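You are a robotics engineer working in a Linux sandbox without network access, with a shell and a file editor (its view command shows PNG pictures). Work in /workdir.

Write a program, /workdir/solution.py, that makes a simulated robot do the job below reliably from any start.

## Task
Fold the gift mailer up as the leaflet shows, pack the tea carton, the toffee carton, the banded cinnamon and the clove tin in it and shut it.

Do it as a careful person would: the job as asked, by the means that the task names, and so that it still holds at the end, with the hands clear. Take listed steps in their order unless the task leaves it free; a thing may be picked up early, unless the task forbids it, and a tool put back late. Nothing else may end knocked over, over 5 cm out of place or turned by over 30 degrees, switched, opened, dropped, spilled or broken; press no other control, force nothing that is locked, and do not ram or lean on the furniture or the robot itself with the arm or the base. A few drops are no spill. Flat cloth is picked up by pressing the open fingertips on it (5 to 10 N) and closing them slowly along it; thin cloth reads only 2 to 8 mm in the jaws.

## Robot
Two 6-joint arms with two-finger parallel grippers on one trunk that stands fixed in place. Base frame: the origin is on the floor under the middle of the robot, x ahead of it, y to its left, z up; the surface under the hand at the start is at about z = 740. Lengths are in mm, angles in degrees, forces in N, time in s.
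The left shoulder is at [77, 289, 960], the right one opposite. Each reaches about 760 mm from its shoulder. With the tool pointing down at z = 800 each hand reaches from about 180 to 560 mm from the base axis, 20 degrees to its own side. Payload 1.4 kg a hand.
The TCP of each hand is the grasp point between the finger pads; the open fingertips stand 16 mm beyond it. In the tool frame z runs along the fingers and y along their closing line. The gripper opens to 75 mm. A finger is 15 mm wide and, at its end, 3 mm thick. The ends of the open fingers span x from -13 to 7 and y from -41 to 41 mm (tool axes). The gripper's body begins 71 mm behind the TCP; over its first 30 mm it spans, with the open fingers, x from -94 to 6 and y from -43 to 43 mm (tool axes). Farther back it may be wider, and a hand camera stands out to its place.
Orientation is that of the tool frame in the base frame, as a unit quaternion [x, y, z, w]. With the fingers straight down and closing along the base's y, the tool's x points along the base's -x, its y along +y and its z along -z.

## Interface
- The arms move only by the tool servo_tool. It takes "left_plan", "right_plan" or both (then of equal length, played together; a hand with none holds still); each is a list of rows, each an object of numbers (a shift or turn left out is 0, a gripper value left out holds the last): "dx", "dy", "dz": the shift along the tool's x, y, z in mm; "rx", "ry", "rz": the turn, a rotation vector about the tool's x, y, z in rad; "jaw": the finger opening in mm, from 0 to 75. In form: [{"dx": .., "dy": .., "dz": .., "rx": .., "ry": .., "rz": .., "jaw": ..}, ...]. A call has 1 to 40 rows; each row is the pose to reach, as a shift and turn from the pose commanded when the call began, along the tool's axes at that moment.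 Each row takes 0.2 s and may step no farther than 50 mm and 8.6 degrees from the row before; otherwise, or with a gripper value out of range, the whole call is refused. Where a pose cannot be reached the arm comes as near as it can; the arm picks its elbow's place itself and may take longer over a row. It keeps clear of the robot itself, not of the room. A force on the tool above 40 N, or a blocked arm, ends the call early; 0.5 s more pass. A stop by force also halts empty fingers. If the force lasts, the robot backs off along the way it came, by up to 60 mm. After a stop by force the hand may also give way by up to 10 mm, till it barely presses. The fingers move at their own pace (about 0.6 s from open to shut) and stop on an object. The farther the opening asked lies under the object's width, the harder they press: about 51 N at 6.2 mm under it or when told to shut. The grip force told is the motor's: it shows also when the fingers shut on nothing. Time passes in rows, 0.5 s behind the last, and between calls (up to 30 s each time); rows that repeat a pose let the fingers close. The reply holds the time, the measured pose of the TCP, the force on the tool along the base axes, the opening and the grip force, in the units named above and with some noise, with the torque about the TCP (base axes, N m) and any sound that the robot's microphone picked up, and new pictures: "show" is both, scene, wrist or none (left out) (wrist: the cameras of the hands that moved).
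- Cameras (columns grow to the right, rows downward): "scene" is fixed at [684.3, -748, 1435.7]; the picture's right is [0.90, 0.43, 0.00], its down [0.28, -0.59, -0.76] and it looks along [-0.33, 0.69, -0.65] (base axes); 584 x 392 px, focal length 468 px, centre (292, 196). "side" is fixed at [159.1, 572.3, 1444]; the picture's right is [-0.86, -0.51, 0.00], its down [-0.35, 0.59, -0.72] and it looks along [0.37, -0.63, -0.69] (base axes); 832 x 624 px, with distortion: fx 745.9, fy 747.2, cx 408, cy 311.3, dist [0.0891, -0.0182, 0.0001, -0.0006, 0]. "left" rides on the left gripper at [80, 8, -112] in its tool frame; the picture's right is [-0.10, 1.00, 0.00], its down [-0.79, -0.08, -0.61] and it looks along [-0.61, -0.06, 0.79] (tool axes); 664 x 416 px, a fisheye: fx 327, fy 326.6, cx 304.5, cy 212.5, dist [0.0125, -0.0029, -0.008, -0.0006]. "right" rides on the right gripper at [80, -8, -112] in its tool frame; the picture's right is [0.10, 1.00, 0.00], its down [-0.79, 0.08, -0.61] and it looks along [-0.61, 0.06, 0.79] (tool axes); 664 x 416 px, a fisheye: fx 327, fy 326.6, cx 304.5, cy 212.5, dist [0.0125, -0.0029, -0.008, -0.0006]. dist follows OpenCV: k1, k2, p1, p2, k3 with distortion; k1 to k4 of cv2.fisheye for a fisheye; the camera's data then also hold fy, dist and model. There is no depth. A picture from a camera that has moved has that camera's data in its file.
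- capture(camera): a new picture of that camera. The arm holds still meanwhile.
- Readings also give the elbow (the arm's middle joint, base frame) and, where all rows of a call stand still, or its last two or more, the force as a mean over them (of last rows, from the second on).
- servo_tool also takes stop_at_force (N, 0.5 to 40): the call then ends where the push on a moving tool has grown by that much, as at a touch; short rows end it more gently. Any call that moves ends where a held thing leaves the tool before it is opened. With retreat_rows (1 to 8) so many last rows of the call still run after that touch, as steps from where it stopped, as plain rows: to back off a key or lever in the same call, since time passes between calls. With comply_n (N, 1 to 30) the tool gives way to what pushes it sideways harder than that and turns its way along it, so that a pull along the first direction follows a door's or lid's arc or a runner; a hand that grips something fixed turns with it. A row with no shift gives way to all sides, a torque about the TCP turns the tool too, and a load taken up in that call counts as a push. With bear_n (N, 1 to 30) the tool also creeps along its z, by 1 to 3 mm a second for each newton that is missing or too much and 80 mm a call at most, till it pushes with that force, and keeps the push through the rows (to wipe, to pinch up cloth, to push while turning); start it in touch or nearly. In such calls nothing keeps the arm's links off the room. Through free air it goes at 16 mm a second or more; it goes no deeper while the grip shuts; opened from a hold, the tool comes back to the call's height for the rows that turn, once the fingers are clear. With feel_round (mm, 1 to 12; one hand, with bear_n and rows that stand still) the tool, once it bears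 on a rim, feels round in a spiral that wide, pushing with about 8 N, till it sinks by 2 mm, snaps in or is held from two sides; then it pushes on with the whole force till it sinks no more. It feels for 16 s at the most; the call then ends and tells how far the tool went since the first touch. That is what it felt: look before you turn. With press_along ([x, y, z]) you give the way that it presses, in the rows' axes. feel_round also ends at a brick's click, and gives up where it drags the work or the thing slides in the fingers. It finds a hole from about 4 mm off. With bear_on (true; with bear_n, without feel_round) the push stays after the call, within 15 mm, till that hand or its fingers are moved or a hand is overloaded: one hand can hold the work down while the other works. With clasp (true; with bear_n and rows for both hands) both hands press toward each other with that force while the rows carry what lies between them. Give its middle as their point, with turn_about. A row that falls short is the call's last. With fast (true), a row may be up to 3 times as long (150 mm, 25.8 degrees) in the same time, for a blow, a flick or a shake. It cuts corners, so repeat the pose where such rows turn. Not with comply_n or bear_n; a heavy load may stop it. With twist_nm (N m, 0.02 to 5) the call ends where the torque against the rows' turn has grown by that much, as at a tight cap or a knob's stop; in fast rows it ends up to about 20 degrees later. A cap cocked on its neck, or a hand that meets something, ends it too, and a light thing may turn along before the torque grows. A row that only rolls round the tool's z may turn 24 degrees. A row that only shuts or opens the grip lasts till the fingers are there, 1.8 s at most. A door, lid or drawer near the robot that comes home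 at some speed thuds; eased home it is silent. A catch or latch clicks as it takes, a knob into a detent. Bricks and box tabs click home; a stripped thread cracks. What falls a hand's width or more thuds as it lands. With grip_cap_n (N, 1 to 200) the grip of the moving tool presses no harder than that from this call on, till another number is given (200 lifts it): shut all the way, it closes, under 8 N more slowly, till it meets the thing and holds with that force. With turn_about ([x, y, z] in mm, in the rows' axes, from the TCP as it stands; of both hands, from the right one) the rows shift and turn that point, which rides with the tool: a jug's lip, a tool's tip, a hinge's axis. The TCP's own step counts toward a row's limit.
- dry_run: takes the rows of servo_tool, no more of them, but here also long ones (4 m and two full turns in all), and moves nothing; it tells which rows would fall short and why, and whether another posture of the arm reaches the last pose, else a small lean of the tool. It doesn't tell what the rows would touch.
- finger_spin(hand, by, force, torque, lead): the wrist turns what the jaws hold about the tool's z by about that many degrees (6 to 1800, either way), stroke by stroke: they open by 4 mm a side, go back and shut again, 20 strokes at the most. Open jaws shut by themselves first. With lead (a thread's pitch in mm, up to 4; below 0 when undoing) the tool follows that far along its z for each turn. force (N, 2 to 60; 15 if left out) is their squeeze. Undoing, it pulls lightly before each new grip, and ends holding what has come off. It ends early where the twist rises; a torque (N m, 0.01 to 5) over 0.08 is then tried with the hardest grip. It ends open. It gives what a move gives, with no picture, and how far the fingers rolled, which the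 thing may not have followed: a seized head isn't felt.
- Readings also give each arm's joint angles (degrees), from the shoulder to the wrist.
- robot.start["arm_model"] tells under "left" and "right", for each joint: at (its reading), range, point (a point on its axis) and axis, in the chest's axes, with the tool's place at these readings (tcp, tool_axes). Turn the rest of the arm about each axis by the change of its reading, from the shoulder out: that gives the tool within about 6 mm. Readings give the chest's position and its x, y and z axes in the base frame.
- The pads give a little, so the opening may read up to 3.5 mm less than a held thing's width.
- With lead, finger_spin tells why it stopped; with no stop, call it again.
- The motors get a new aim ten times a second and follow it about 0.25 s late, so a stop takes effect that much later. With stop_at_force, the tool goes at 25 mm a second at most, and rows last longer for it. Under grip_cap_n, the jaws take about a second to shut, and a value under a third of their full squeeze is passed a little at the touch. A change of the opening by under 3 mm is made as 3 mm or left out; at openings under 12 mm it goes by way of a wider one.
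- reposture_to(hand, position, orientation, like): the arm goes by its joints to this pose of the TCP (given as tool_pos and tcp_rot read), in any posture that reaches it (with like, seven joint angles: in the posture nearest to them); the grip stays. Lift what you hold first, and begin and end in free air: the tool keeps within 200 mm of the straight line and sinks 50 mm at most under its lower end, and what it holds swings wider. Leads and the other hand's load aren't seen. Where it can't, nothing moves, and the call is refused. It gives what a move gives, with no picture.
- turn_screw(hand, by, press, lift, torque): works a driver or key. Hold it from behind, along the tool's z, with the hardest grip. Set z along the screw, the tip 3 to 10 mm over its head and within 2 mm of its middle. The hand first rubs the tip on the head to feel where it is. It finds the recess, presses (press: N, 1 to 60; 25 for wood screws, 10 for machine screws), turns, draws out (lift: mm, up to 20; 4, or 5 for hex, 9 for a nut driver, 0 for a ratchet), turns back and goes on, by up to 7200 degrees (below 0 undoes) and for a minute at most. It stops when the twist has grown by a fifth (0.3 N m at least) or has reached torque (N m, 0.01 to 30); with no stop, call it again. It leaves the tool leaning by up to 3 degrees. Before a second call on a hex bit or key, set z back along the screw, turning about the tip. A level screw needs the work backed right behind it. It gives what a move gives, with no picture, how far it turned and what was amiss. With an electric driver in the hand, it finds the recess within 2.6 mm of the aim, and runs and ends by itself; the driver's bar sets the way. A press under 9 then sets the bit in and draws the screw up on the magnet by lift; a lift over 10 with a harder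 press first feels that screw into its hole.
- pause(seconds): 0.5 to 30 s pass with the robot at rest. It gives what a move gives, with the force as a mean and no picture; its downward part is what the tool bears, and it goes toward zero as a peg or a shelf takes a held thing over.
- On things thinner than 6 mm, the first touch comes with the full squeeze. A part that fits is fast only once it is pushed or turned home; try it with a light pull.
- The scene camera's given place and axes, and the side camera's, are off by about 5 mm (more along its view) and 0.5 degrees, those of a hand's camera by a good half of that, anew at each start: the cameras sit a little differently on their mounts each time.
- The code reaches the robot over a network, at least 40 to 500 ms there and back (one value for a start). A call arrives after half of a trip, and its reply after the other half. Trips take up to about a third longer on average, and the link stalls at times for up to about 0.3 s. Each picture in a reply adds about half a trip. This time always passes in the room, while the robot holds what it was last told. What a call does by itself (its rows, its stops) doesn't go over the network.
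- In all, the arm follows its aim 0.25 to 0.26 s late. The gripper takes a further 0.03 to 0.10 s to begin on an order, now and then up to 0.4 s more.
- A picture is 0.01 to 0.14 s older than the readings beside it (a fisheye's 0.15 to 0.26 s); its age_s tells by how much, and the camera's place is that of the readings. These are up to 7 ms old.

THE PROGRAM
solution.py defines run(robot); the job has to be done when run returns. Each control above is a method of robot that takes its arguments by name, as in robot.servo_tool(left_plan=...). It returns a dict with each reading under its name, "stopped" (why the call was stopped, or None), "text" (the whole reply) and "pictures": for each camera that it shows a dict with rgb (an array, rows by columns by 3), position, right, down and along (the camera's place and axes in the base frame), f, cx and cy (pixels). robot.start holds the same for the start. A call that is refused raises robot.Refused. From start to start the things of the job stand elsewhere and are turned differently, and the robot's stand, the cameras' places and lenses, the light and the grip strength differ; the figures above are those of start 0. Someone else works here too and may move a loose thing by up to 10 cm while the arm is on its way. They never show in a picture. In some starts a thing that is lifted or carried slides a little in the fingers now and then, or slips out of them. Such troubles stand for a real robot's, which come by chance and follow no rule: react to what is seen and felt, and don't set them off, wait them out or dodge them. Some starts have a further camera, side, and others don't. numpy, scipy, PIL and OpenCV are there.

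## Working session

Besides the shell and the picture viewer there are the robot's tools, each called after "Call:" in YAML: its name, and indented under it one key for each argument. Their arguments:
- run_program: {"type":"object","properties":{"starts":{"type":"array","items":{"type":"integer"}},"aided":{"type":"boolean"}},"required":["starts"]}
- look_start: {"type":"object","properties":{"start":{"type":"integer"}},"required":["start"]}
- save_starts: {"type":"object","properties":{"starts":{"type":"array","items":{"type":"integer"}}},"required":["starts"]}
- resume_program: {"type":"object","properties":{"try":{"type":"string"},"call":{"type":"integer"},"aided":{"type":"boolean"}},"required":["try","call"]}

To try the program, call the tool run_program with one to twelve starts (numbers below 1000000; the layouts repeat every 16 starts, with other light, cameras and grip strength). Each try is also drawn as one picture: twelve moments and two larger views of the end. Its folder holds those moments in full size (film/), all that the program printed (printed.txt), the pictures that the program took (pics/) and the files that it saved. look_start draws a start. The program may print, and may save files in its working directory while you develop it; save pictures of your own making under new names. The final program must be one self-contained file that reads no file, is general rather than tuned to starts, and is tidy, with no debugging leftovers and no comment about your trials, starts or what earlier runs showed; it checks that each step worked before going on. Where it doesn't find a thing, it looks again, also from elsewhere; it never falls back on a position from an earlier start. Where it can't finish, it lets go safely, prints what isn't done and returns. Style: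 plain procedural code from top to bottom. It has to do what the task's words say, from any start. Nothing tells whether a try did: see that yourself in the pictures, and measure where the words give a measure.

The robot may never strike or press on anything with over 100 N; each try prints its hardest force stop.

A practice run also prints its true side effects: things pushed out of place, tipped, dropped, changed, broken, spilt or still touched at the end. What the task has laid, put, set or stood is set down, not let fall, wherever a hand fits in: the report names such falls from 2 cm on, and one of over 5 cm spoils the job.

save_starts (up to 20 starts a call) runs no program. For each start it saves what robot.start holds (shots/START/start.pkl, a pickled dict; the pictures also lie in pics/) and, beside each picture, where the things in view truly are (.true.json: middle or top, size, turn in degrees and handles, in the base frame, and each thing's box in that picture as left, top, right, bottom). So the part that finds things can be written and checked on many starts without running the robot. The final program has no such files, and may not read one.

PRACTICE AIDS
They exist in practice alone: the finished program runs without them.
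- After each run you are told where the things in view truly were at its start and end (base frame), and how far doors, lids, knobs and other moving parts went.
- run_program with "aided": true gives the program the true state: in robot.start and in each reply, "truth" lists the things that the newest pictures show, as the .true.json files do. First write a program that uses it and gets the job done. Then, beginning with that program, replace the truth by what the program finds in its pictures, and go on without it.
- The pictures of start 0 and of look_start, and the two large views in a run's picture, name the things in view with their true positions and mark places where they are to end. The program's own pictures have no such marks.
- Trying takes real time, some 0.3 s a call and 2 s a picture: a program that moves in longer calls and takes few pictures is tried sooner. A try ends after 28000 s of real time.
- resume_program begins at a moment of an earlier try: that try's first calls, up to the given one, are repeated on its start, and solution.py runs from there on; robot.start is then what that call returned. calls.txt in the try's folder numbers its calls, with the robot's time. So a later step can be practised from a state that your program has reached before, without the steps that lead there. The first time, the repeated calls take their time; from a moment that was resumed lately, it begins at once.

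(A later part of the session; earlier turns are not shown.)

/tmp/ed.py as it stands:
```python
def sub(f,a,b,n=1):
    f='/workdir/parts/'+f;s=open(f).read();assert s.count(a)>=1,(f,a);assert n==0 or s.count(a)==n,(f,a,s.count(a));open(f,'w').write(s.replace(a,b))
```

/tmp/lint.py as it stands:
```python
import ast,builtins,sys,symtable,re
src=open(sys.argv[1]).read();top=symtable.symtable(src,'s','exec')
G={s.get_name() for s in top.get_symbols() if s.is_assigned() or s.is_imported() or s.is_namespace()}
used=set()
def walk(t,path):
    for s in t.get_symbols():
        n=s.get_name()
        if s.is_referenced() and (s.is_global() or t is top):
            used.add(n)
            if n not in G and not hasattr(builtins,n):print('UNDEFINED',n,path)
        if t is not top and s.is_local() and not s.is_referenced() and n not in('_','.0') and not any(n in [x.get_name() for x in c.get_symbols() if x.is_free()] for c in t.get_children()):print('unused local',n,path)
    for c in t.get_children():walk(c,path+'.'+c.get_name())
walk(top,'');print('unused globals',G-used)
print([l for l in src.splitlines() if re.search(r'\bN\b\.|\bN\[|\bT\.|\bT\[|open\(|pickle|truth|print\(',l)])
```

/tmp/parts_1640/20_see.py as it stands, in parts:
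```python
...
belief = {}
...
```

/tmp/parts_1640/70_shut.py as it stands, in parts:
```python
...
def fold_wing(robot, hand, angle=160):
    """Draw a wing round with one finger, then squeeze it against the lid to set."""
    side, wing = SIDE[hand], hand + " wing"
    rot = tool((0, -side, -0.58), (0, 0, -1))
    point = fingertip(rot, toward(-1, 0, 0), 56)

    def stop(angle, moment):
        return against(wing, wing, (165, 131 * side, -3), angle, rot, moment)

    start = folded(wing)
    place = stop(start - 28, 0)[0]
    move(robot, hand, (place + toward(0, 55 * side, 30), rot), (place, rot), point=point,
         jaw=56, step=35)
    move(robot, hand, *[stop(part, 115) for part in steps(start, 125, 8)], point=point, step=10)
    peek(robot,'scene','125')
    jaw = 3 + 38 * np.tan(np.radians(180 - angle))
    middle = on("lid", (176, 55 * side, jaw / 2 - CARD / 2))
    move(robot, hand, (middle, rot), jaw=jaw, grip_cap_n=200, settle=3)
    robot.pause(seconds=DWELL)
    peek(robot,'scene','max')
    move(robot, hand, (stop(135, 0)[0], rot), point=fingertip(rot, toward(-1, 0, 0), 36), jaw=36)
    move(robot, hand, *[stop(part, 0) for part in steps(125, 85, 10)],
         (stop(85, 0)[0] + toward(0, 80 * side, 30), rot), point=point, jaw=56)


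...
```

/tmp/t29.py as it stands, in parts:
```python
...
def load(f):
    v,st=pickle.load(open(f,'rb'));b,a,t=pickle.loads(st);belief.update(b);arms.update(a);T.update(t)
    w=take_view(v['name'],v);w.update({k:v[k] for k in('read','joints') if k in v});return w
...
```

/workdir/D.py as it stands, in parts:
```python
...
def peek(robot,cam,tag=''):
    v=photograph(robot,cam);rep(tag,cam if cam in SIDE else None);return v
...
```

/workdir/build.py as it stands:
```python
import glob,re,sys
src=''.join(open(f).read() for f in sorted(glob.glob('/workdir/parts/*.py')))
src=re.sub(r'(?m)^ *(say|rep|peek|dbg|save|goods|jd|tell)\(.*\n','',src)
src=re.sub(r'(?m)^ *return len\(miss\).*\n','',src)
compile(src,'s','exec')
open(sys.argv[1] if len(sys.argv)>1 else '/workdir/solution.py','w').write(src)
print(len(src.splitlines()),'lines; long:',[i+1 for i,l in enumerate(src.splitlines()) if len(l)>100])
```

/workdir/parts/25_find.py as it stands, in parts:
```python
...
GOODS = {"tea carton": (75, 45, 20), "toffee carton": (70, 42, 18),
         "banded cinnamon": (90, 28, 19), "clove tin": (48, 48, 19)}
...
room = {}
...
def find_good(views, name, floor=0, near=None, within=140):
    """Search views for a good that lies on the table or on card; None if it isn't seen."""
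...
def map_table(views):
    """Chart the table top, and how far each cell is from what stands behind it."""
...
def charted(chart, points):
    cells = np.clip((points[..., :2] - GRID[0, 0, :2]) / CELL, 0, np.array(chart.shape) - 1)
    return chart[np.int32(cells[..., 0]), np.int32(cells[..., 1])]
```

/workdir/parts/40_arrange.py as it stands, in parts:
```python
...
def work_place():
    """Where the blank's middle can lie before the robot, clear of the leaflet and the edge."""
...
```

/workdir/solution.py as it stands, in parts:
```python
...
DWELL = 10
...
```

```bash
cd /workdir; cat > /tmp/e3.py <<'E'
from ed import sub
sub('70_shut.py','''    robot.pause(seconds=DWELL)
    peek(robot,'scene','pressed')''','''    robot.pause(seconds=3 * DWELL)
    peek(robot,'scene','pressed')''')
E
python /tmp/e3.py && python build.py && python /tmp/lint.py solution.py | grep -v 'unused local'; wc -l solution.py; awk 'length>100' solution.py; diff /tmp/built_1640.py solution.py; cp solution.py /tmp/built_1710.py; rm -rf /tmp/parts_1710; cp -r parts /tmp/parts_1710
```

```text
1932 lines; long: []
unused globals {'run'}
['        across = aim(point - camera[0], camera[1][:, 0]).T[:2]', 'def footprint(place):', '    pieces = label(binary_opening(bare | footprint(belief["values"][PLACE]), iterations=2))[0]', '    passed = np.any([footprint(start + shift * part) for part in np.linspace(0, 1, 12)], axis=0)', '    print("trouble:", trouble)', '            print("not done:", ", ".join(names))', '    print("done")']
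1932 solution.py
601c601
<     scores = []
---
>     on_table, scores = room["table"] > 24, []
604,606c604,606
<         own = kinds == KIND[name]
<         score = (around(1.5 * own - 0.5 * (kinds > KIND["grey"]), 0, 36).clip(0)
<                  * (around(kinds <= KIND["card"], 56, 76) - 2 * around(own, 56, 76)))
---
>         own, ground = kinds == KIND[name], (kinds <= KIND["card"]) & (room["table"] > 0)
>         score = (around(1.5 * (own & on_table) - 0.5 * (kinds > KIND["grey"]), 0, 36).clip(0)
>                  * (around(ground, 56, 76) - 2 * around(own, 56, 76)))
610c610
<     total = np.sum(scores, axis=0) * (room["table"] > 8) * IN_RANGE
---
>     total = np.sum(scores, axis=0) * on_table * IN_RANGE
615c615
<     return pose if quality > 0.22 else None
---
>     return pose if quality > 0.22 and charted(on_table, pose) else None
638a639,646
> def bare_top(view):
>     """The cells that show the table's own shade of green, and not that of a neighbouring one."""
>     green = view["hue"][..., 1]
>     own = np.abs(green - np.median(green[view["kind"] == KIND["table"]])) < 0.02
>     kind = np.where(own, view["kind"], np.uint8(KIND["grey"]))
>     return from_above(dict(view, kind=kind), 0) == KIND["table"]
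> 
> 
641c649
<     bare = np.any([from_above(view, 0) == KIND["table"] for view in views], axis=0)
---
>     bare = np.any([bare_top(view) for view in views], axis=0)
1093c1101,1102
<         leeway(hand, *grip_at(goal, holding(), lift), GRIP) for lift in (0, 80)) > 18), None)
---
>         leeway(hand, *grip_at(goal - (short, 0, 0, 0), holding(), lift), GRIP)
>         for short, lift in ((0, 0), (0, 80), (12, 0))) > 18), None)
1711c1720
<     robot.pause(seconds=DWELL)
---
>     robot.pause(seconds=3 * DWELL)
```

```bash
cd /workdir; cat > /tmp/t48.py <<'E'
from t40 import *
for f in sorted(glob.glob('/tmp/sv_*.pkl')):
    b,r,vs=pickle.load(open(f,'rb'));belief.update(b);room.update(r);a=work_place()[0];map_table(vs);print(f[-6:-4],a,work_place()[0],[int(charted(room['table'],find_good(vs,n))) for n in GOODS],end=' | ')
E
python /tmp/t48.py
```

```text
64 436.0 436.0 [124, 256, 220, 108] | 65 452.0 452.0 [196, 76, 310, 139] | 66 436.0 436.0 [60, 216, 132, 104] | 67 436.0 436.0 [236, 120, 124, 116] | 68 436.0 436.0 [284, 88, 112, 224] | 69 436.0 436.0 [116, 242, 236, 64] | 70 436.0 436.0 [142, 116, 96, 184] | 71 436.0 436.0 [253, 200, 172, 148] | 72 388.0 388.0 [76, 244, 156, 168] | 73 352.0 352.0 [188, 180, 133, 228] | 76 452.0 452.0 [48, 188, 100, 136] | 77 392.0 392.0 [102, 276, 232, 128] | 
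```

Call:
run_program:
  starts: [74,75,78,79,84,86,89,90,91,93,94,95]

```text
start 74: the program ran to its end; ended at 1333 s after 583 calls; force stops 0; side effects: none; picture: runs/093_start74/film.png
truly, at the start (base frame, mm): gift mailer middle [492.0, -68.0, 741.0], turned 83.0 degrees; tea carton middle [439.0, 275.0, 750.0], turned -55.0 degrees; gift mailer inside top [489.0, -68.0, 743.0], turned 83.0 degrees; toffee carton middle [566.0, 339.0, 749.0], turned 73.0 degrees; banded cinnamon middle [360.0, -338.0, 749.0], turned 104.0 degrees; clove tin middle [532.0, -465.0, 749.0], turned -7.0 degrees; gift mailer right lid wing middle [334.0, 68.0, 741.0], turned to 0.0 degrees (shut 90.0, open 0.0); gift mailer left lid wing middle [304.0, -160.0, 741.0], turned to 0.0 degrees (shut 90.0, open 0.0); gift mailer tuck flap middle [237.0, -36.0, 741.0], turned to -0.0 degrees (shut 90.0, open 0.0); gift mailer lid middle [319.0, -46.0, 741.0], turned to -0.0 degrees (shut 90.0, open 0.0); gift mailer left back ear middle [391.0, -181.0, 741.0], turned to 0.0 degrees (shut 90.0, open 0.0); gift mailer right back ear middle [422.0, 67.0, 741.0], turned to 0.0 degrees (shut 90.0, open 0.0); gift mailer back wall middle [405.0, -57.0, 741.0], turned to -0.0 degrees (shut 90.0, open 0.0); gift mailer left outer wall middle [475.0, -202.0, 741.0], turned to -0.0 degrees (shut 90.0, open 0.0); gift mailer left wall top middle [471.0, -237.0, 741.0], turned to 0.0 degrees (shut 90.0, open 0.0); gift mailer left inner wall middle [467.0, -271.0, 741.0], turned to 0.0 degrees (shut 90.0, open 0.0)
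truly, at the end (base frame, mm): gift mailer middle [400.0, -3.0, 741.0], turned -90.0 degrees; tea carton middle [401.0, -10.0, 753.0], turned 0.0 degrees; gift mailer inside top [404.0, -3.0, 743.0], turned -90.0 degrees; toffee carton middle [400.0, 53.0, 752.0], turned 0.0 degrees; banded cinnamon middle [408.0, -66.0, 752.0], turned -178.0 degrees; clove tin middle [413.0, -10.0, 772.0], turned 28.0 degrees; gift mailer right wall top middle [399.0, -104.0, 805.0], turned to 85.4 degrees (shut 90.0, open 0.0); gift mailer left wall top middle [400.0, 97.0, 805.0], turned to 85.2 degrees (shut 90.0, open 0.0); gift mailer right outer wall middle [399.0, -107.0, 773.0], turned to 89.6 degrees (shut 90.0, open 0.0); gift mailer right front ear middle [367.0, -103.0, 772.0], turned to 89.5 degrees (shut 90.0, open 0.0); gift mailer right lid wing middle [400.0, -95.0, 779.0], turned to 90.6 degrees (shut 90.0, open 0.0); gift mailer right inner wall middle [399.0, -100.0, 774.0], turned to 93.9 degrees (shut 90.0, open 0.0); gift mailer left outer wall middle [400.0, 100.0, 773.0], turned to 89.6 degrees (shut 90.0, open 0.0); gift mailer left front ear middle [368.0, 97.0, 772.0], turned to 89.5 degrees (shut 90.0, open 0.0); gift mailer left lid wing middle [401.0, 87.0, 779.0], turned to 94.0 degrees (shut 90.0, open 0.0); gift mailer left inner wall middle [400.0, 93.0, 774.0], turned to 94.1 degrees (shut 90.0, open 0.0)
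truly, parts that move: gift mailer right lid wing turns from 90 (shut) to 0 (open) degrees: 0 at the start, 0 to 152.4 on the way, 90.6 at the end; gift mailer left lid wing turns from 90 (shut) to 0 (open) degrees: 0 at the start, 0 to 157.9 on the way, 94 at the end; gift mailer tuck flap turns from 90 (shut) to 0 (open) degrees: -0 at the start, -1.3 to 140.2 on the way, 88.6 at the end; gift mailer lid turns from 90 (shut) to 0 (open) degrees: -0 at the start, -3.4 to 91.3 on the way, 91 at the end; gift mailer left back ear turns from 90 (shut) to 0 (open) degrees: 0 at the start, -14.8 to 148.3 on the way, 89.5 at the end; gift mailer right back ear turns from 90 (shut) to 0 (open) degrees: 0 at the start, -32 to 145.8 on the way, 89.5 at the end; gift mailer back wall turns from 90 (shut) to 0 (open) degrees: -0 at the start, -0.1 to 149.2 on the way, 91.1 at the end; gift mailer left outer wall turns from 90 (shut) to 0 (open) degrees: -0 at the start, -0.3 to 90.4 on the way, 89.6 at the end
done

start 75: the program ran to its end; ended at 1276 s after 581 calls; force stops 0; side effects: none; picture: runs/093_start75/film.png
truly, at the start (base frame, mm): gift mailer middle [406.0, 49.0, 741.0], turned -133.0 degrees; tea carton middle [333.0, 302.0, 750.0], turned -142.0 degrees; gift mailer inside top [408.0, 46.0, 743.0], turned -133.0 degrees; toffee carton middle [528.0, 308.0, 749.0], turned -179.0 degrees; banded cinnamon middle [315.0, -328.0, 749.0], turned 1.0 degrees; clove tin middle [451.0, -244.0, 749.0], turned 107.0 degrees; gift mailer right wall top middle [290.0, -76.0, 741.0], turned to 0.0 degrees (shut 90.0, open 0.0); gift mailer right inner wall middle [266.0, -101.0, 741.0], turned to 0.0 degrees (shut 90.0, open 0.0);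 gift mailer right outer wall middle [314.0, -50.0, 741.0], turned to -0.0 degrees (shut 90.0, open 0.0); gift mailer right back ear middle [384.0, -102.0, 741.0], turned to 0.0 degrees (shut 90.0, open 0.0); gift mailer right front ear middle [257.0, 16.0, 741.0], turned to -0.0 degrees (shut 90.0, open 0.0); gift mailer right lid wing middle [455.0, -155.0, 741.0], turned to 0.0 degrees (shut 90.0, open 0.0); gift mailer back wall middle [470.0, -12.0, 741.0], turned to -0.0 degrees (shut 90.0, open 0.0); gift mailer front wall middle [341.0, 108.0, 741.0], turned to 0.0 degrees (shut 90.0, open 0.0); gift mailer lid middle [533.0, -70.0, 741.0], turned to -0.0 degrees (shut 90.0, open 0.0); gift mailer tuck flap middle [594.0, -127.0, 741.0], turned to -0.0 degrees (shut 90.0, open 0.0)
truly, at the end (base frame, mm): tea carton middle [389.0, -16.0, 753.0], turned 175.0 degrees; toffee carton middle [393.0, 42.0, 752.0], turned 174.0 degrees; banded cinnamon middle [380.0, -73.0, 752.0], turned -5.0 degrees; clove tin middle [392.0, -19.0, 772.0], turned 117.0 degrees; gift mailer right wall top middle [374.0, -112.0, 805.0], turned to 84.4 degrees (shut 90.0, open 0.0); gift mailer left wall top middle [391.0, 88.0, 805.0], turned to 89.0 degrees (shut 90.0, open 0.0); gift mailer right outer wall middle [374.0, -115.0, 773.0], turned to 89.6 degrees (shut 90.0, open 0.0); gift mailer right lid wing middle [376.0, -101.0, 780.0], turned to 94.9 degrees (shut 90.0, open 0.0); gift mailer right inner wall middle [375.0, -108.0, 774.0], turned to 94.9 degrees (shut 90.0, open 0.0); gift mailer right front ear middle [343.0, -109.0, 772.0], turned to 89.5 degrees (shut 90.0, open 0.0); gift mailer right back ear middle [405.0, -114.0, 771.0], turned to 89.5 degrees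 (shut 90.0, open 0.0); gift mailer left outer wall middle [392.0, 91.0, 773.0], turned to 89.6 degrees (shut 90.0, open 0.0); gift mailer left lid wing middle [391.0, 78.0, 780.0], turned to 94.4 degrees (shut 90.0, open 0.0); gift mailer left inner wall middle [391.0, 84.0, 774.0], turned to 90.4 degrees (shut 90.0, open 0.0); gift mailer lid middle [383.0, -12.0, 803.0], turned to 90.5 degrees (shut 90.0, open 0.0); gift mailer tuck flap middle [329.0, -7.0, 774.0], turned to 89.2 degrees (shut 90.0, open 0.0)
truly, parts that move: gift mailer right wall top turns from 90 (shut) to 0 (open) degrees: 0 at the start, 0 to 98.8 on the way, 84.4 at the end; gift mailer right inner wall turns from 90 (shut) to 0 (open) degrees: 0 at the start, -0.1 to 99.9 on the way, 94.9 at the end; gift mailer right outer wall turns from 90 (shut) to 0 (open) degrees: -0 at the start, -0.2 to 90.4 on the way, 89.6 at the end; gift mailer right back ear turns from 90 (shut) to 0 (open) degrees: 0 at the start, -39.1 to 147.5 on the way, 89.5 at the end; gift mailer right front ear turns from 90 (shut) to 0 (open) degrees: -0 at the start, -10.2 to 155.2 on the way, 89.5 at the end; gift mailer right lid wing turns from 90 (shut) to 0 (open) degrees: 0 at the start, 0 to 159.2 on the way, 94.9 at the end; gift mailer back wall turns from 90 (shut) to 0 (open) degrees: -0 at the start, -0.1 to 151 on the way, 91 at the end; gift mailer front wall turns from 90 (shut) to 0 (open) degrees: 0 at the start, 0 to 139.8 on the way, 89.4 at the end
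trouble: a move ended early (stopped in row 9 (left hand): the held thing left the tool; the commanded pose is now the measured one)
trouble: a move ended early (stopped in row 1 (left hand): the held thing left the tool; the commanded pose is now the measured one)
done

start 78: the program ran to its end; ended at 1318 s after 530 calls; force stops 0; side effects: none; picture: runs/093_start78/film.png
truly, at the start (base frame, mm): gift mailer middle [425.0, -103.0, 741.0], turned -110.0 degrees; tea carton middle [629.0, 51.0, 750.0], turned -93.0 degrees; gift mailer inside top [429.0, -105.0, 743.0], turned -110.0 degrees; toffee carton middle [483.0, 215.0, 749.0], turned 141.0 degrees; banded cinnamon middle [445.0, -424.0, 749.0], turned -157.0 degrees; clove tin middle [619.0, -329.0, 749.0], turned 170.0 degrees; gift mailer right front ear middle [301.0, -191.0, 741.0], turned to -0.0 degrees (shut 90.0, open 0.0); gift mailer right wall top middle [366.0, -263.0, 741.0], turned to 0.0 degrees (shut 90.0, open 0.0); gift mailer right inner wall middle [355.0, -295.0, 741.0], turned to 0.0 degrees (shut 90.0, open 0.0); gift mailer right outer wall middle [378.0, -230.0, 741.0], turned to -0.0 degrees (shut 90.0, open 0.0); gift mailer right back ear middle [463.0, -250.0, 741.0], turned to 0.0 degrees (shut 90.0, open 0.0); gift mailer front wall middle [342.0, -73.0, 741.0], turned to 0.0 degrees (shut 90.0, open 0.0); gift mailer back wall middle [508.0, -133.0, 741.0], turned to -0.0 degrees (shut 90.0, open 0.0); gift mailer right lid wing middle [549.0, -271.0, 741.0], turned to 0.0 degrees (shut 90.0, open 0.0); gift mailer lid middle [589.0, -163.0, 741.0], turned to -0.0 degrees (shut 90.0, open 0.0); gift mailer left front ear middle [386.0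, 44.0, 741.0], turned to -0.0 degrees (shut 90.0, open 0.0)
truly, at the end (base frame, mm): gift mailer middle [384.0, -10.0, 741.0], turned -89.0 degrees; tea carton middle [393.0, -14.0, 753.0], turned 3.0 degrees; gift mailer inside top [388.0, -10.0, 743.0], turned -89.0 degrees; toffee carton middle [390.0, 45.0, 752.0], turned -179.0 degrees; banded cinnamon middle [383.0, -72.0, 752.0], turned -177.0 degrees; clove tin middle [398.0, -17.0, 772.0], turned -132.0 degrees; gift mailer right wall top middle [386.0, -110.0, 805.0], turned to 85.2 degrees (shut 90.0, open 0.0); gift mailer left wall top middle [381.0, 90.0, 805.0], turned to 89.9 degrees (shut 90.0, open 0.0); gift mailer right front ear middle [355.0, -111.0, 772.0], turned to 89.5 degrees (shut 90.0, open 0.0); gift mailer right outer wall middle [386.0, -113.0, 773.0], turned to 89.6 degrees (shut 90.0, open 0.0); gift mailer right lid wing middle [387.0, -101.0, 780.0], turned to 93.2 degrees (shut 90.0, open 0.0); gift mailer right inner wall middle [386.0, -106.0, 774.0], turned to 94.1 degrees (shut 90.0, open 0.0); gift mailer left outer wall middle [381.0, 94.0, 773.0], turned to 89.6 degrees (shut 90.0, open 0.0); gift mailer left front ear middle [350.0, 89.0, 772.0], turned to 89.5 degrees (shut 90.0, open 0.0); gift mailer left lid wing middle [383.0, 80.0, 780.0], turned to 94.9 degrees (shut 90.0, open 0.0); gift mailer left inner wall middle [381.0, 86.0, 774.0], turned to 89.4 degrees (shut 90.0, open 0.0)
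truly, parts that move: gift mailer right front ear turns from 90 (shut) to 0 (open) degrees: -0 at the start, -14.5 to 155.8 on the way, 89.5 at the end; gift mailer right wall top turns from 90 (shut) to 0 (open) degrees: 0 at the start, -0.1 to 98 on the way, 85.2 at the end; gift mailer right inner wall turns from 90 (shut) to 0 (open) degrees: 0 at the start, 0 to 108.5 on the way, 94.1 at the end; gift mailer right outer wall turns from 90 (shut) to 0 (open) degrees: -0 at the start, -0.2 to 90.4 on the way, 89.6 at the end; gift mailer right back ear turns from 90 (shut) to 0 (open) degrees: 0 at the start, -37.3 to 147.4 on the way, 89.5 at the end; gift mailer front wall turns from 90 (shut) to 0 (open) degrees: 0 at the start, 0 to 141.9 on the way, 89.5 at the end; gift mailer back wall turns from 90 (shut) to 0 (open) degrees: -0 at the start, -0.1 to 150.5 on the way, 90.9 at the end; gift mailer right lid wing turns from 90 (shut) to 0 (open) degrees: 0 at the start, 0 to 156.5 on the way, 93.2 at the end
done

start 79: the program ran to its end; ended at 1310 s after 575 calls; force stops 0; side effects: none; picture: runs/093_start79/film.png
truly, at the start (base frame, mm): gift mailer middle [475.0, -156.0, 741.0], turned -21.0 degrees; tea carton middle [421.0, 172.0, 750.0], turned 80.0 degrees; gift mailer inside top [477.0, -152.0, 743.0], turned -21.0 degrees; toffee carton middle [297.0, 303.0, 749.0], turned 57.0 degrees; banded cinnamon middle [384.0, -386.0, 749.0], turned -40.0 degrees; clove tin middle [611.0, -399.0, 749.0], turned 102.0 degrees; gift mailer front wall middle [444.0, -238.0, 741.0], turned to 0.0 degrees (shut 90.0, open 0.0); gift mailer left front ear middle [327.0, -192.0, 741.0], turned to -0.0 degrees (shut 90.0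, open 0.0); gift mailer left inner wall middle [285.0, -82.0, 741.0], turned to 0.0 degrees (shut 90.0, open 0.0); gift mailer left wall top middle [317.0, -95.0, 741.0], turned to 0.0 degrees (shut 90.0, open 0.0); gift mailer left back ear middle [390.0, -30.0, 741.0], turned to 0.0 degrees (shut 90.0, open 0.0); gift mailer left outer wall middle [349.0, -107.0, 741.0], turned to -0.0 degrees (shut 90.0, open 0.0); gift mailer left lid wing middle [431.0, 49.0, 741.0], turned to 0.0 degrees (shut 90.0, open 0.0); gift mailer right front ear middle [560.0, -282.0, 741.0], turned to -0.0 degrees (shut 90.0, open 0.0); gift mailer back wall middle [507.0, -74.0, 741.0], turned to -0.0 degrees (shut 90.0, open 0.0); gift mailer right outer wall middle [601.0, -204.0, 741.0], turned to -0.0 degrees (shut 90.0, open 0.0)
truly, at the end (base frame, mm): gift mailer middle [392.0, -6.0, 741.0], turned -88.0 degrees; tea carton middle [400.0, -14.0, 753.0], turned -177.0 degrees; gift mailer inside top [396.0, -6.0, 743.0], turned -88.0 degrees; toffee carton middle [394.0, 48.0, 752.0], turned 2.0 degrees; banded cinnamon middle [392.0, -68.0, 752.0], turned 3.0 degrees; clove tin middle [406.0, -12.0, 772.0], turned 116.0 degrees; gift mailer right wall top middle [396.0, -106.0, 805.0], turned to 83.9 degrees (shut 90.0, open 0.0); gift mailer left wall top middle [388.0, 94.0, 805.0], turned to 87.2 degrees (shut 90.0, open 0.0); gift mailer right front ear middle [364.0, -108.0, 772.0], turned to 89.5 degrees (shut 90.0, open 0.0); gift mailer right outer wall middle [396.0, -110.0, 773.0], turned to 89.6 degrees (shut 90.0, open 0.0); gift mailer left outer wall middle [388.0, 97.0, 773.0], turned to 89.6 degrees (shut 90.0, open 0.0); gift mailer right lid wing middle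 [397.0, -97.0, 779.0], turned to 92.6 degrees (shut 90.0, open 0.0); gift mailer right inner wall middle [396.0, -103.0, 774.0], turned to 95.5 degrees (shut 90.0, open 0.0); gift mailer left front ear middle [356.0, 93.0, 772.0], turned to 89.5 degrees (shut 90.0, open 0.0); gift mailer left lid wing middle [390.0, 84.0, 779.0], turned to 93.7 degrees (shut 90.0, open 0.0); gift mailer left inner wall middle [388.0, 90.0, 774.0], turned to 92.2 degrees (shut 90.0, open 0.0)
truly, parts that move: gift mailer front wall turns from 90 (shut) to 0 (open) degrees: 0 at the start, 0 to 140.6 on the way, 89.2 at the end; gift mailer left front ear turns from 90 (shut) to 0 (open) degrees: -0 at the start, -11.7 to 154.6 on the way, 89.5 at the end; gift mailer left inner wall turns from 90 (shut) to 0 (open) degrees: 0 at the start, 0 to 108.1 on the way, 92.2 at the end; gift mailer left wall top turns from 90 (shut) to 0 (open) degrees: 0 at the start, -5.2 to 98.3 on the way, 87.2 at the end; gift mailer left back ear turns from 90 (shut) to 0 (open) degrees: 0 at the start, -16.1 to 148.6 on the way, 89.5 at the end; gift mailer left outer wall turns from 90 (shut) to 0 (open) degrees: -0 at the start, -1.2 to 90.4 on the way, 89.6 at the end; gift mailer left lid wing turns from 90 (shut) to 0 (open) degrees: 0 at the start, 0 to 157.3 on the way, 93.7 at the end; gift mailer right front ear turns from 90 (shut) to 0 (open) degrees: -0 at the start, -11.7 to 155.3 on the way, 89.5 at the end
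done

start 84: the program ran to its end; ended at 1031 s after 334 calls; force stops 0; side effects: none; picture: runs/093_start84/film.png
truly, at the start (base frame, mm): gift mailer middle [456.0, -7.0, 741.0], turned -88.0 degrees; tea carton middle [565.0, 373.0, 750.0], turned 68.0 degrees; gift mailer inside top [460.0, -7.0, 743.0], turned -88.0 degrees; toffee carton middle [311.0, 275.0, 749.0], turned 109.0 degrees; banded cinnamon middle [339.0, -291.0, 749.0], turned 128.0 degrees; clove tin middle [448.0, -308.0, 749.0], turned 89.0 degrees; gift mailer left front ear middle [364.0, 114.0, 741.0], turned to -0.0 degrees (shut 90.0, open 0.0); gift mailer left wall top middle [449.0, 163.0, 741.0], turned to 0.0 degrees (shut 90.0, open 0.0); gift mailer left inner wall middle [447.0, 197.0, 741.0], turned to 0.0 degrees (shut 90.0, open 0.0); gift mailer left outer wall middle [450.0, 128.0, 741.0], turned to -0.0 degrees (shut 90.0, open 0.0); gift mailer front wall middle [368.0, -11.0, 741.0], turned to 0.0 degrees (shut 90.0, open 0.0); gift mailer left back ear middle [537.0, 122.0, 741.0], turned to 0.0 degrees (shut 90.0, open 0.0); gift mailer right front ear middle [375.0, -135.0, 741.0], turned to -0.0 degrees (shut 90.0, open 0.0); gift mailer back wall middle [544.0, -3.0, 741.0], turned to -0.0 degrees (shut 90.0, open 0.0); gift mailer right outer wall middle [462.0, -142.0, 741.0], turned to -0.0 degrees (shut 90.0, open 0.0); gift mailer right wall top middle [463.0, -176.0, 741.0], turned to 0.0 degrees (shut 90.0, open 0.0)
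truly, at the end (base frame, mm): gift mailer middle [375.0, -4.0, 741.0], turned -85.0 degrees; tea carton middle [499.0, 394.0, 750.0], turned 0.0 degrees; gift mailer inside top [379.0, -4.0, 743.0], turned -85.0 degrees; toffee carton middle [349.0, 383.0, 749.0], turned 0.0 degrees; banded cinnamon middle [366.0, -386.0, 749.0], turned 180.0 degrees; clove tin middle [475.0, -390.0, 749.0], turned 36.0 degrees; gift mailer left inner wall middle [358.0, 199.0, 748.0], turned to 11.8 degrees (shut 90.0, open 0.0); gift mailer right wall top middle [386.0, -146.0, 795.0], turned to 40.8 degrees (shut 90.0, open 0.0); gift mailer left lid wing middle [431.0, 116.0, 859.0], turned to 0.2 degrees (shut 90.0, open 0.0); gift mailer right lid wing middle [450.0, -114.0, 859.0], turned to 0.4 degrees (shut 90.0, open 0.0); gift mailer right inner wall middle [384.0, -116.0, 806.0], turned to 71.2 degrees (shut 90.0, open 0.0); gift mailer left wall top middle [361.0, 165.0, 742.0], turned to -1.0 degrees (shut 90.0, open 0.0); gift mailer right outer wall middle [385.0, -126.0, 766.0], turned to 51.8 degrees (shut 90.0, open 0.0); gift mailer right front ear middle [348.0, -106.0, 774.0], turned to 89.4 degrees (shut 90.0, open 0.0); gift mailer left outer wall middle [364.0, 131.0, 742.0], turned to 0.3 degrees (shut 90.0, open 0.0); gift mailer left front ear middle [332.0, 92.0, 774.0], turned to 92.6 degrees (shut 90.0, open 0.0)
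truly, parts that move: gift mailer left front ear turns from 90 (shut) to 0 (open) degrees: -0 at the start, -11.4 to 155.4 on the way, 92.6 at the end; gift mailer left wall top turns from 90 (shut) to 0 (open) degrees: 0 at the start, -4.6 to 1.3 on the way, -1 at the end; gift mailer left inner wall turns from 90 (shut) to 0 (open) degrees: 0 at the start, 0 to 15.2 on the way, 11.8 at the end; gift mailer left outer wall turns from 90 (shut) to 0 (open) degrees: -0 at the start, -0.6 to 2.1 on the way, 0.3 at the end; gift mailer front wall turns from 90 (shut) to 0 (open) degrees: 0 at the start, 0 to 140.4 on the way, 83.8 at the end; gift mailer left back ear turns from 90 (shut) to 0 (open) degrees: 0 at the start, -16.1 to 146.3 on the way, 86.9 at the end; gift mailer right front ear turns from 90 (shut) to 0 (open) degrees: -0 at the start, -11.4 to 155.2 on the way, 89.4 at the end; gift mailer back wall turns from 90 (shut) to 0 (open) degrees: -0 at the start, -0.1 to 149.7 on the way, 85.2 at the end
trouble: the fingers slipped off the left inner wall
trouble: the mailer is not seen as it should be
trouble: the mailer is not seen as it should be
not done: roll sides, pack goods, turn flaps in, shut

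start 86: the program ran to its end; ended at 1311 s after 568 calls; force stops 0; side effects: none; picture: runs/093_start86/film.png
truly, at the start (base frame, mm): gift mailer middle [573.0, -241.0, 741.0], turned 106.0 degrees; tea carton middle [610.0, 124.0, 750.0], turned 88.0 degrees; gift mailer inside top [569.0, -242.0, 743.0], turned 106.0 degrees; toffee carton middle [339.0, 155.0, 749.0], turned -32.0 degrees; banded cinnamon middle [322.0, -471.0, 749.0], turned 111.0 degrees; clove tin middle [409.0, -537.0, 749.0], turned 78.0 degrees; gift mailer right lid wing middle [374.0, -177.0, 741.0], turned to 0.0 degrees (shut 90.0, open 0.0); gift mailer tuck flap middle [325.0, -310.0, 741.0], turned to -0.0 degrees (shut 90.0, open 0.0); gift mailer lid middle [405.0, -288.0, 741.0], turned to -0.0 degrees (shut 90.0, open 0.0); gift mailer right back ear middle [456.0, -144.0, 741.0], turned to 0.0 degrees (shut 90.0, open 0.0); gift mailer right inner wall middle [518.0, -44.0, 741.0], turned to 0.0 degrees (shut 90.0, open 0.0); gift mailer right wall top middle [527.0, -78.0, 741.0], turned to 0.0 degrees (shut 90.0, open 0.0); gift mailer back wall middle [488.0, -265.0, 741.0], turned to -0.0 degrees (shut 90.0, open 0.0); gift mailer left lid wing middle [435.0, -399.0, 741.0], turned to 0.0 degrees (shut 90.0, open 0.0); gift mailer right outer wall middle [537.0, -111.0, 741.0], turned to -0.0 degrees (shut 90.0, open 0.0); gift mailer left back ear middle [523.0, -385.0, 741.0], turned to 0.0 degrees (shut 90.0, open 0.0)
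truly, at the end (base frame, mm): gift mailer middle [392.0, 0.0, 741.0], turned -91.0 degrees; tea carton middle [396.0, -7.0, 753.0], turned 179.0 degrees; toffee carton middle [398.0, 55.0, 752.0], turned -2.0 degrees; banded cinnamon middle [398.0, -63.0, 752.0], turned 179.0 degrees; clove tin middle [409.0, -9.0, 772.0], turned 73.0 degrees; gift mailer right wall top middle [391.0, -100.0, 805.0], turned to 84.9 degrees (shut 90.0, open 0.0); gift mailer left wall top middle [394.0, 101.0, 805.0], turned to 89.6 degrees (shut 90.0, open 0.0); gift mailer right outer wall middle [391.0, -103.0, 773.0], turned to 89.6 degrees (shut 90.0, open 0.0); gift mailer right front ear middle [359.0, -99.0, 772.0], turned to 89.5 degrees (shut 90.0, open 0.0); gift mailer right lid wing middle [391.0, -90.0, 780.0], turned to 93.5 degrees (shut 90.0, open 0.0); gift mailer right inner wall middle [391.0, -96.0, 774.0], turned to 94.4 degrees (shut 90.0, open 0.0); gift mailer left outer wall middle [394.0, 104.0, 773.0], turned to 89.6 degrees (shut 90.0, open 0.0); gift mailer left front ear middle [362.0, 101.0, 772.0], turned to 89.5 degrees (shut 90.0, open 0.0); gift mailer right back ear middle [422.0, -100.0, 771.0], turned to 89.5 degrees (shut 90.0, open 0.0); gift mailer left lid wing middle [394.0, 91.0, 780.0], turned to 93.9 degrees (shut 90.0, open 0.0); gift mailer left inner wall middle [394.0, 97.0, 774.0], turned to 89.7 degrees (shut 90.0, open 0.0)
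truly, parts that move: gift mailer right lid wing turns from 90 (shut) to 0 (open) degrees: 0 at the start, 0 to 156.9 on the way, 93.5 at the end; gift mailer tuck flap turns from 90 (shut) to 0 (open) degrees: -0 at the start, -0 to 140.5 on the way, 89 at the end; gift mailer lid turns from 90 (shut) to 0 (open) degrees: -0 at the start, -2 to 91.3 on the way, 90.6 at the end; gift mailer right back ear turns from 90 (shut) to 0 (open) degrees: 0 at the start, -37.3 to 146.8 on the way, 89.5 at the end; gift mailer right inner wall turns from 90 (shut) to 0 (open) degrees: 0 at the start, -0.2 to 110.7 on the way, 94.4 at the end; gift mailer right wall top turns from 90 (shut) to 0 (open) degrees: 0 at the start, -1 to 98.5 on the way, 84.9 at the end; gift mailer back wall turns from 90 (shut) to 0 (open) degrees: -0 at the start, -0.3 to 150.5 on the way, 91.1 at the end; gift mailer left lid wing turns from 90 (shut) to 0 (open) degrees: 0 at the start, 0 to 157.5 on the way, 93.9 at the end
done

start 89: the program ran to its end; ended at 1326 s after 575 calls; force stops 0; side effects: none; picture: runs/093_start89/film.png
truly, at the start (base frame, mm): gift mailer middle [247.0, -82.0, 741.0], turned -94.0 degrees; tea carton middle [313.0, 345.0, 750.0], turned 81.0 degrees; gift mailer inside top [251.0, -82.0, 743.0], turned -94.0 degrees; toffee carton middle [308.0, 219.0, 749.0], turned 25.0 degrees; banded cinnamon middle [482.0, -303.0, 749.0], turned -121.0 degrees; clove tin middle [382.0, -392.0, 749.0], turned -144.0 degrees; gift mailer left outer wall middle [257.0, 53.0, 741.0], turned to -0.0 degrees (shut 90.0, open 0.0); gift mailer left wall top middle [259.0, 88.0, 741.0], turned to 0.0 degrees (shut 90.0, open 0.0); gift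 mailer left back ear middle [342.0, 36.0, 741.0], turned to 0.0 degrees (shut 90.0, open 0.0); gift mailer left inner wall middle [262.0, 122.0, 741.0], turned to 0.0 degrees (shut 90.0, open 0.0); gift mailer left front ear middle [170.0, 49.0, 741.0], turned to -0.0 degrees (shut 90.0, open 0.0); gift mailer back wall middle [335.0, -88.0, 741.0], turned to -0.0 degrees (shut 90.0, open 0.0); gift mailer left lid wing middle [430.0, 20.0, 741.0], turned to 0.0 degrees (shut 90.0, open 0.0); gift mailer front wall middle [159.0, -75.0, 741.0], turned to 0.0 degrees (shut 90.0, open 0.0); gift mailer lid middle [421.0, -95.0, 741.0], turned to -0.0 degrees (shut 90.0, open 0.0); gift mailer right back ear middle [324.0, -213.0, 741.0], turned to 0.0 degrees (shut 90.0, open 0.0)
truly, at the end (base frame, mm): gift mailer middle [375.0, 3.0, 741.0], turned -86.0 degrees; tea carton middle [382.0, -3.0, 753.0], turned 5.0 degrees; gift mailer inside top [379.0, 3.0, 743.0], turned -86.0 degrees; toffee carton middle [377.0, 61.0, 752.0], turned 4.0 degrees; clove tin middle [392.0, -3.0, 772.0], turned -58.0 degrees; gift mailer left wall top middle [367.0, 103.0, 805.0], turned to 87.6 degrees (shut 90.0, open 0.0); gift mailer right wall top middle [382.0, -97.0, 805.0], turned to 85.3 degrees (shut 90.0, open 0.0); gift mailer left outer wall middle [367.0, 106.0, 773.0], turned to 89.6 degrees (shut 90.0, open 0.0); gift mailer left lid wing middle [369.0, 94.0, 779.0], turned to 92.4 degrees (shut 90.0, open 0.0); gift mailer right outer wall middle [382.0, -100.0, 773.0], turned to 89.6 degrees (shut 90.0, open 0.0); gift mailer left inner wall middle [367.0, 99.0, 774.0], turned to 91.7 degrees (shut 90.0, open 0.0); gift mailer left front ear middle [335.0, 101.0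, 772.0], turned to 89.5 degrees (shut 90.0, open 0.0); gift mailer right lid wing middle [382.0, -87.0, 779.0], turned to 93.5 degrees (shut 90.0, open 0.0); gift mailer right inner wall middle [382.0, -93.0, 774.0], turned to 94.0 degrees (shut 90.0, open 0.0); gift mailer left back ear middle [398.0, 105.0, 771.0], turned to 89.5 degrees (shut 90.0, open 0.0); gift mailer lid middle [375.0, 3.0, 803.0], turned to 90.9 degrees (shut 90.0, open 0.0)
truly, parts that move: gift mailer left outer wall turns from 90 (shut) to 0 (open) degrees: -0 at the start, -1.2 to 90.5 on the way, 89.6 at the end; gift mailer left wall top turns from 90 (shut) to 0 (open) degrees: 0 at the start, -5.4 to 98.2 on the way, 87.6 at the end; gift mailer left back ear turns from 90 (shut) to 0 (open) degrees: 0 at the start, -19.6 to 148.8 on the way, 89.5 at the end; gift mailer left inner wall turns from 90 (shut) to 0 (open) degrees: 0 at the start, -0.1 to 106.9 on the way, 91.7 at the end; gift mailer left front ear turns from 90 (shut) to 0 (open) degrees: -0 at the start, -8.9 to 155.5 on the way, 89.5 at the end; gift mailer back wall turns from 90 (shut) to 0 (open) degrees: -0 at the start, -0.1 to 151.3 on the way, 91.1 at the end; gift mailer left lid wing turns from 90 (shut) to 0 (open) degrees: 0 at the start, 0 to 155.3 on the way, 92.4 at the end; gift mailer front wall turns from 90 (shut) to 0 (open) degrees: 0 at the start, 0 to 139.3 on the way, 89.3 at the end
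trouble: the fingers slipped off the front wall
trouble: the right fingers missed the card
done

start 90: the program ran to its end; ended at 1470 s after 596 calls; force stops 0; side effects: none; picture: runs/093_start90/film.png
truly, at the start (base frame, mm): gift mailer middle [492.0, -68.0, 741.0], turned 83.0 degrees; tea carton middle [439.0, 275.0, 750.0], turned -55.0 degrees; gift mailer inside top [489.0, -68.0, 743.0], turned 83.0 degrees; toffee carton middle [566.0, 339.0, 749.0], turned 73.0 degrees; banded cinnamon middle [360.0, -338.0, 749.0], turned 104.0 degrees; clove tin middle [532.0, -465.0, 749.0], turned -7.0 degrees; gift mailer left lid wing middle [304.0, -160.0, 741.0], turned to 0.0 degrees (shut 90.0, open 0.0); gift mailer left back ear middle [391.0, -181.0, 741.0], turned to 0.0 degrees (shut 90.0, open 0.0); gift mailer lid middle [319.0, -46.0, 741.0], turned to -0.0 degrees (shut 90.0, open 0.0); gift mailer tuck flap middle [237.0, -36.0, 741.0], turned to -0.0 degrees (shut 90.0, open 0.0); gift mailer back wall middle [405.0, -57.0, 741.0], turned to -0.0 degrees (shut 90.0, open 0.0); gift mailer left outer wall middle [475.0, -202.0, 741.0], turned to -0.0 degrees (shut 90.0, open 0.0); gift mailer left wall top middle [471.0, -237.0, 741.0], turned to 0.0 degrees (shut 90.0, open 0.0); gift mailer left inner wall middle [467.0, -271.0, 741.0], turned to 0.0 degrees (shut 90.0, open 0.0); gift mailer right lid wing middle [334.0, 68.0, 741.0], turned to 0.0 degrees (shut 90.0, open 0.0); gift mailer right back ear middle [422.0, 67.0, 741.0], turned to 0.0 degrees (shut 90.0, open 0.0)
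truly, at the end (base frame, mm): gift mailer middle [381.0, -4.0, 741.0], turned -92.0 degrees; tea carton middle [389.0, -13.0, 753.0], turned -1.0 degrees; gift mailer inside top [385.0, -4.0, 743.0], turned -92.0 degrees; banded cinnamon middle [384.0, -64.0, 752.0], turned 179.0 degrees; clove tin middle [396.0, -15.0, 772.0], turned -8.0 degrees; gift mailer right wall top middle [378.0, -104.0, 805.0], turned to 87.7 degrees (shut 90.0, open 0.0); gift mailer left wall top middle [384.0, 97.0, 805.0], turned to 90.2 degrees (shut 90.0, open 0.0); gift mailer right outer wall middle [378.0, -107.0, 773.0], turned to 89.6 degrees (shut 90.0, open 0.0); gift mailer right front ear middle [346.0, -103.0, 772.0], turned to 89.5 degrees (shut 90.0, open 0.0); gift mailer right lid wing middle [379.0, -94.0, 780.0], turned to 94.1 degrees (shut 90.0, open 0.0); gift mailer right inner wall middle [378.0, -100.0, 774.0], turned to 91.6 degrees (shut 90.0, open 0.0); gift mailer left front ear middle [352.0, 97.0, 772.0], turned to 89.5 degrees (shut 90.0, open 0.0); gift mailer left outer wall middle [384.0, 100.0, 773.0], turned to 89.6 degrees (shut 90.0, open 0.0); gift mailer left lid wing middle [384.0, 88.0, 780.0], turned to 92.1 degrees (shut 90.0, open 0.0); gift mailer left inner wall middle [383.0, 93.0, 773.0], turned to 89.1 degrees (shut 90.0, open 0.0); gift mailer right back ear middle [409.0, -105.0, 771.0], turned to 89.5 degrees (shut 90.0, open 0.0)
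truly, parts that move: gift mailer left lid wing turns from 90 (shut) to 0 (open) degrees: 0 at the start, 0 to 155.1 on the way, 92.1 at the end; gift mailer left back ear turns from 90 (shut) to 0 (open) degrees: 0 at the start, -18.4 to 144.4 on the way, 89.5 at the end; gift mailer lid turns from 90 (shut) to 0 (open) degrees: -0 at the start, -1.8 to 91.3 on the way, 90.7 at the end; gift mailer tuck flap turns from 90 (shut) to 0 (open) degrees: -0 at the start, -1.2 to 134.8 on the way, 88.9 at the end; gift mailer back wall turns from 90 (shut) to 0 (open) degrees: -0 at the start, -0.1 to 150.7 on the way, 91.1 at the end; gift mailer left outer wall turns from 90 (shut) to 0 (open) degrees: -0 at the start, -0.5 to 90.4 on the way, 89.6 at the end; gift mailer left wall top turns from 90 (shut) to 0 (open) degrees: 0 at the start, -5.4 to 98.4 on the way, 90.2 at the end; gift mailer left inner wall turns from 90 (shut) to 0 (open) degrees: 0 at the start, 0 to 107.3 on the way, 89.1 at the end
trouble: the tea carton was not gripped
done

start 91: the program ran to its end; ended at 1384 s after 542 calls; force stops 2, the hardest at 50 N; side effects: none; picture: runs/093_start91/film.png
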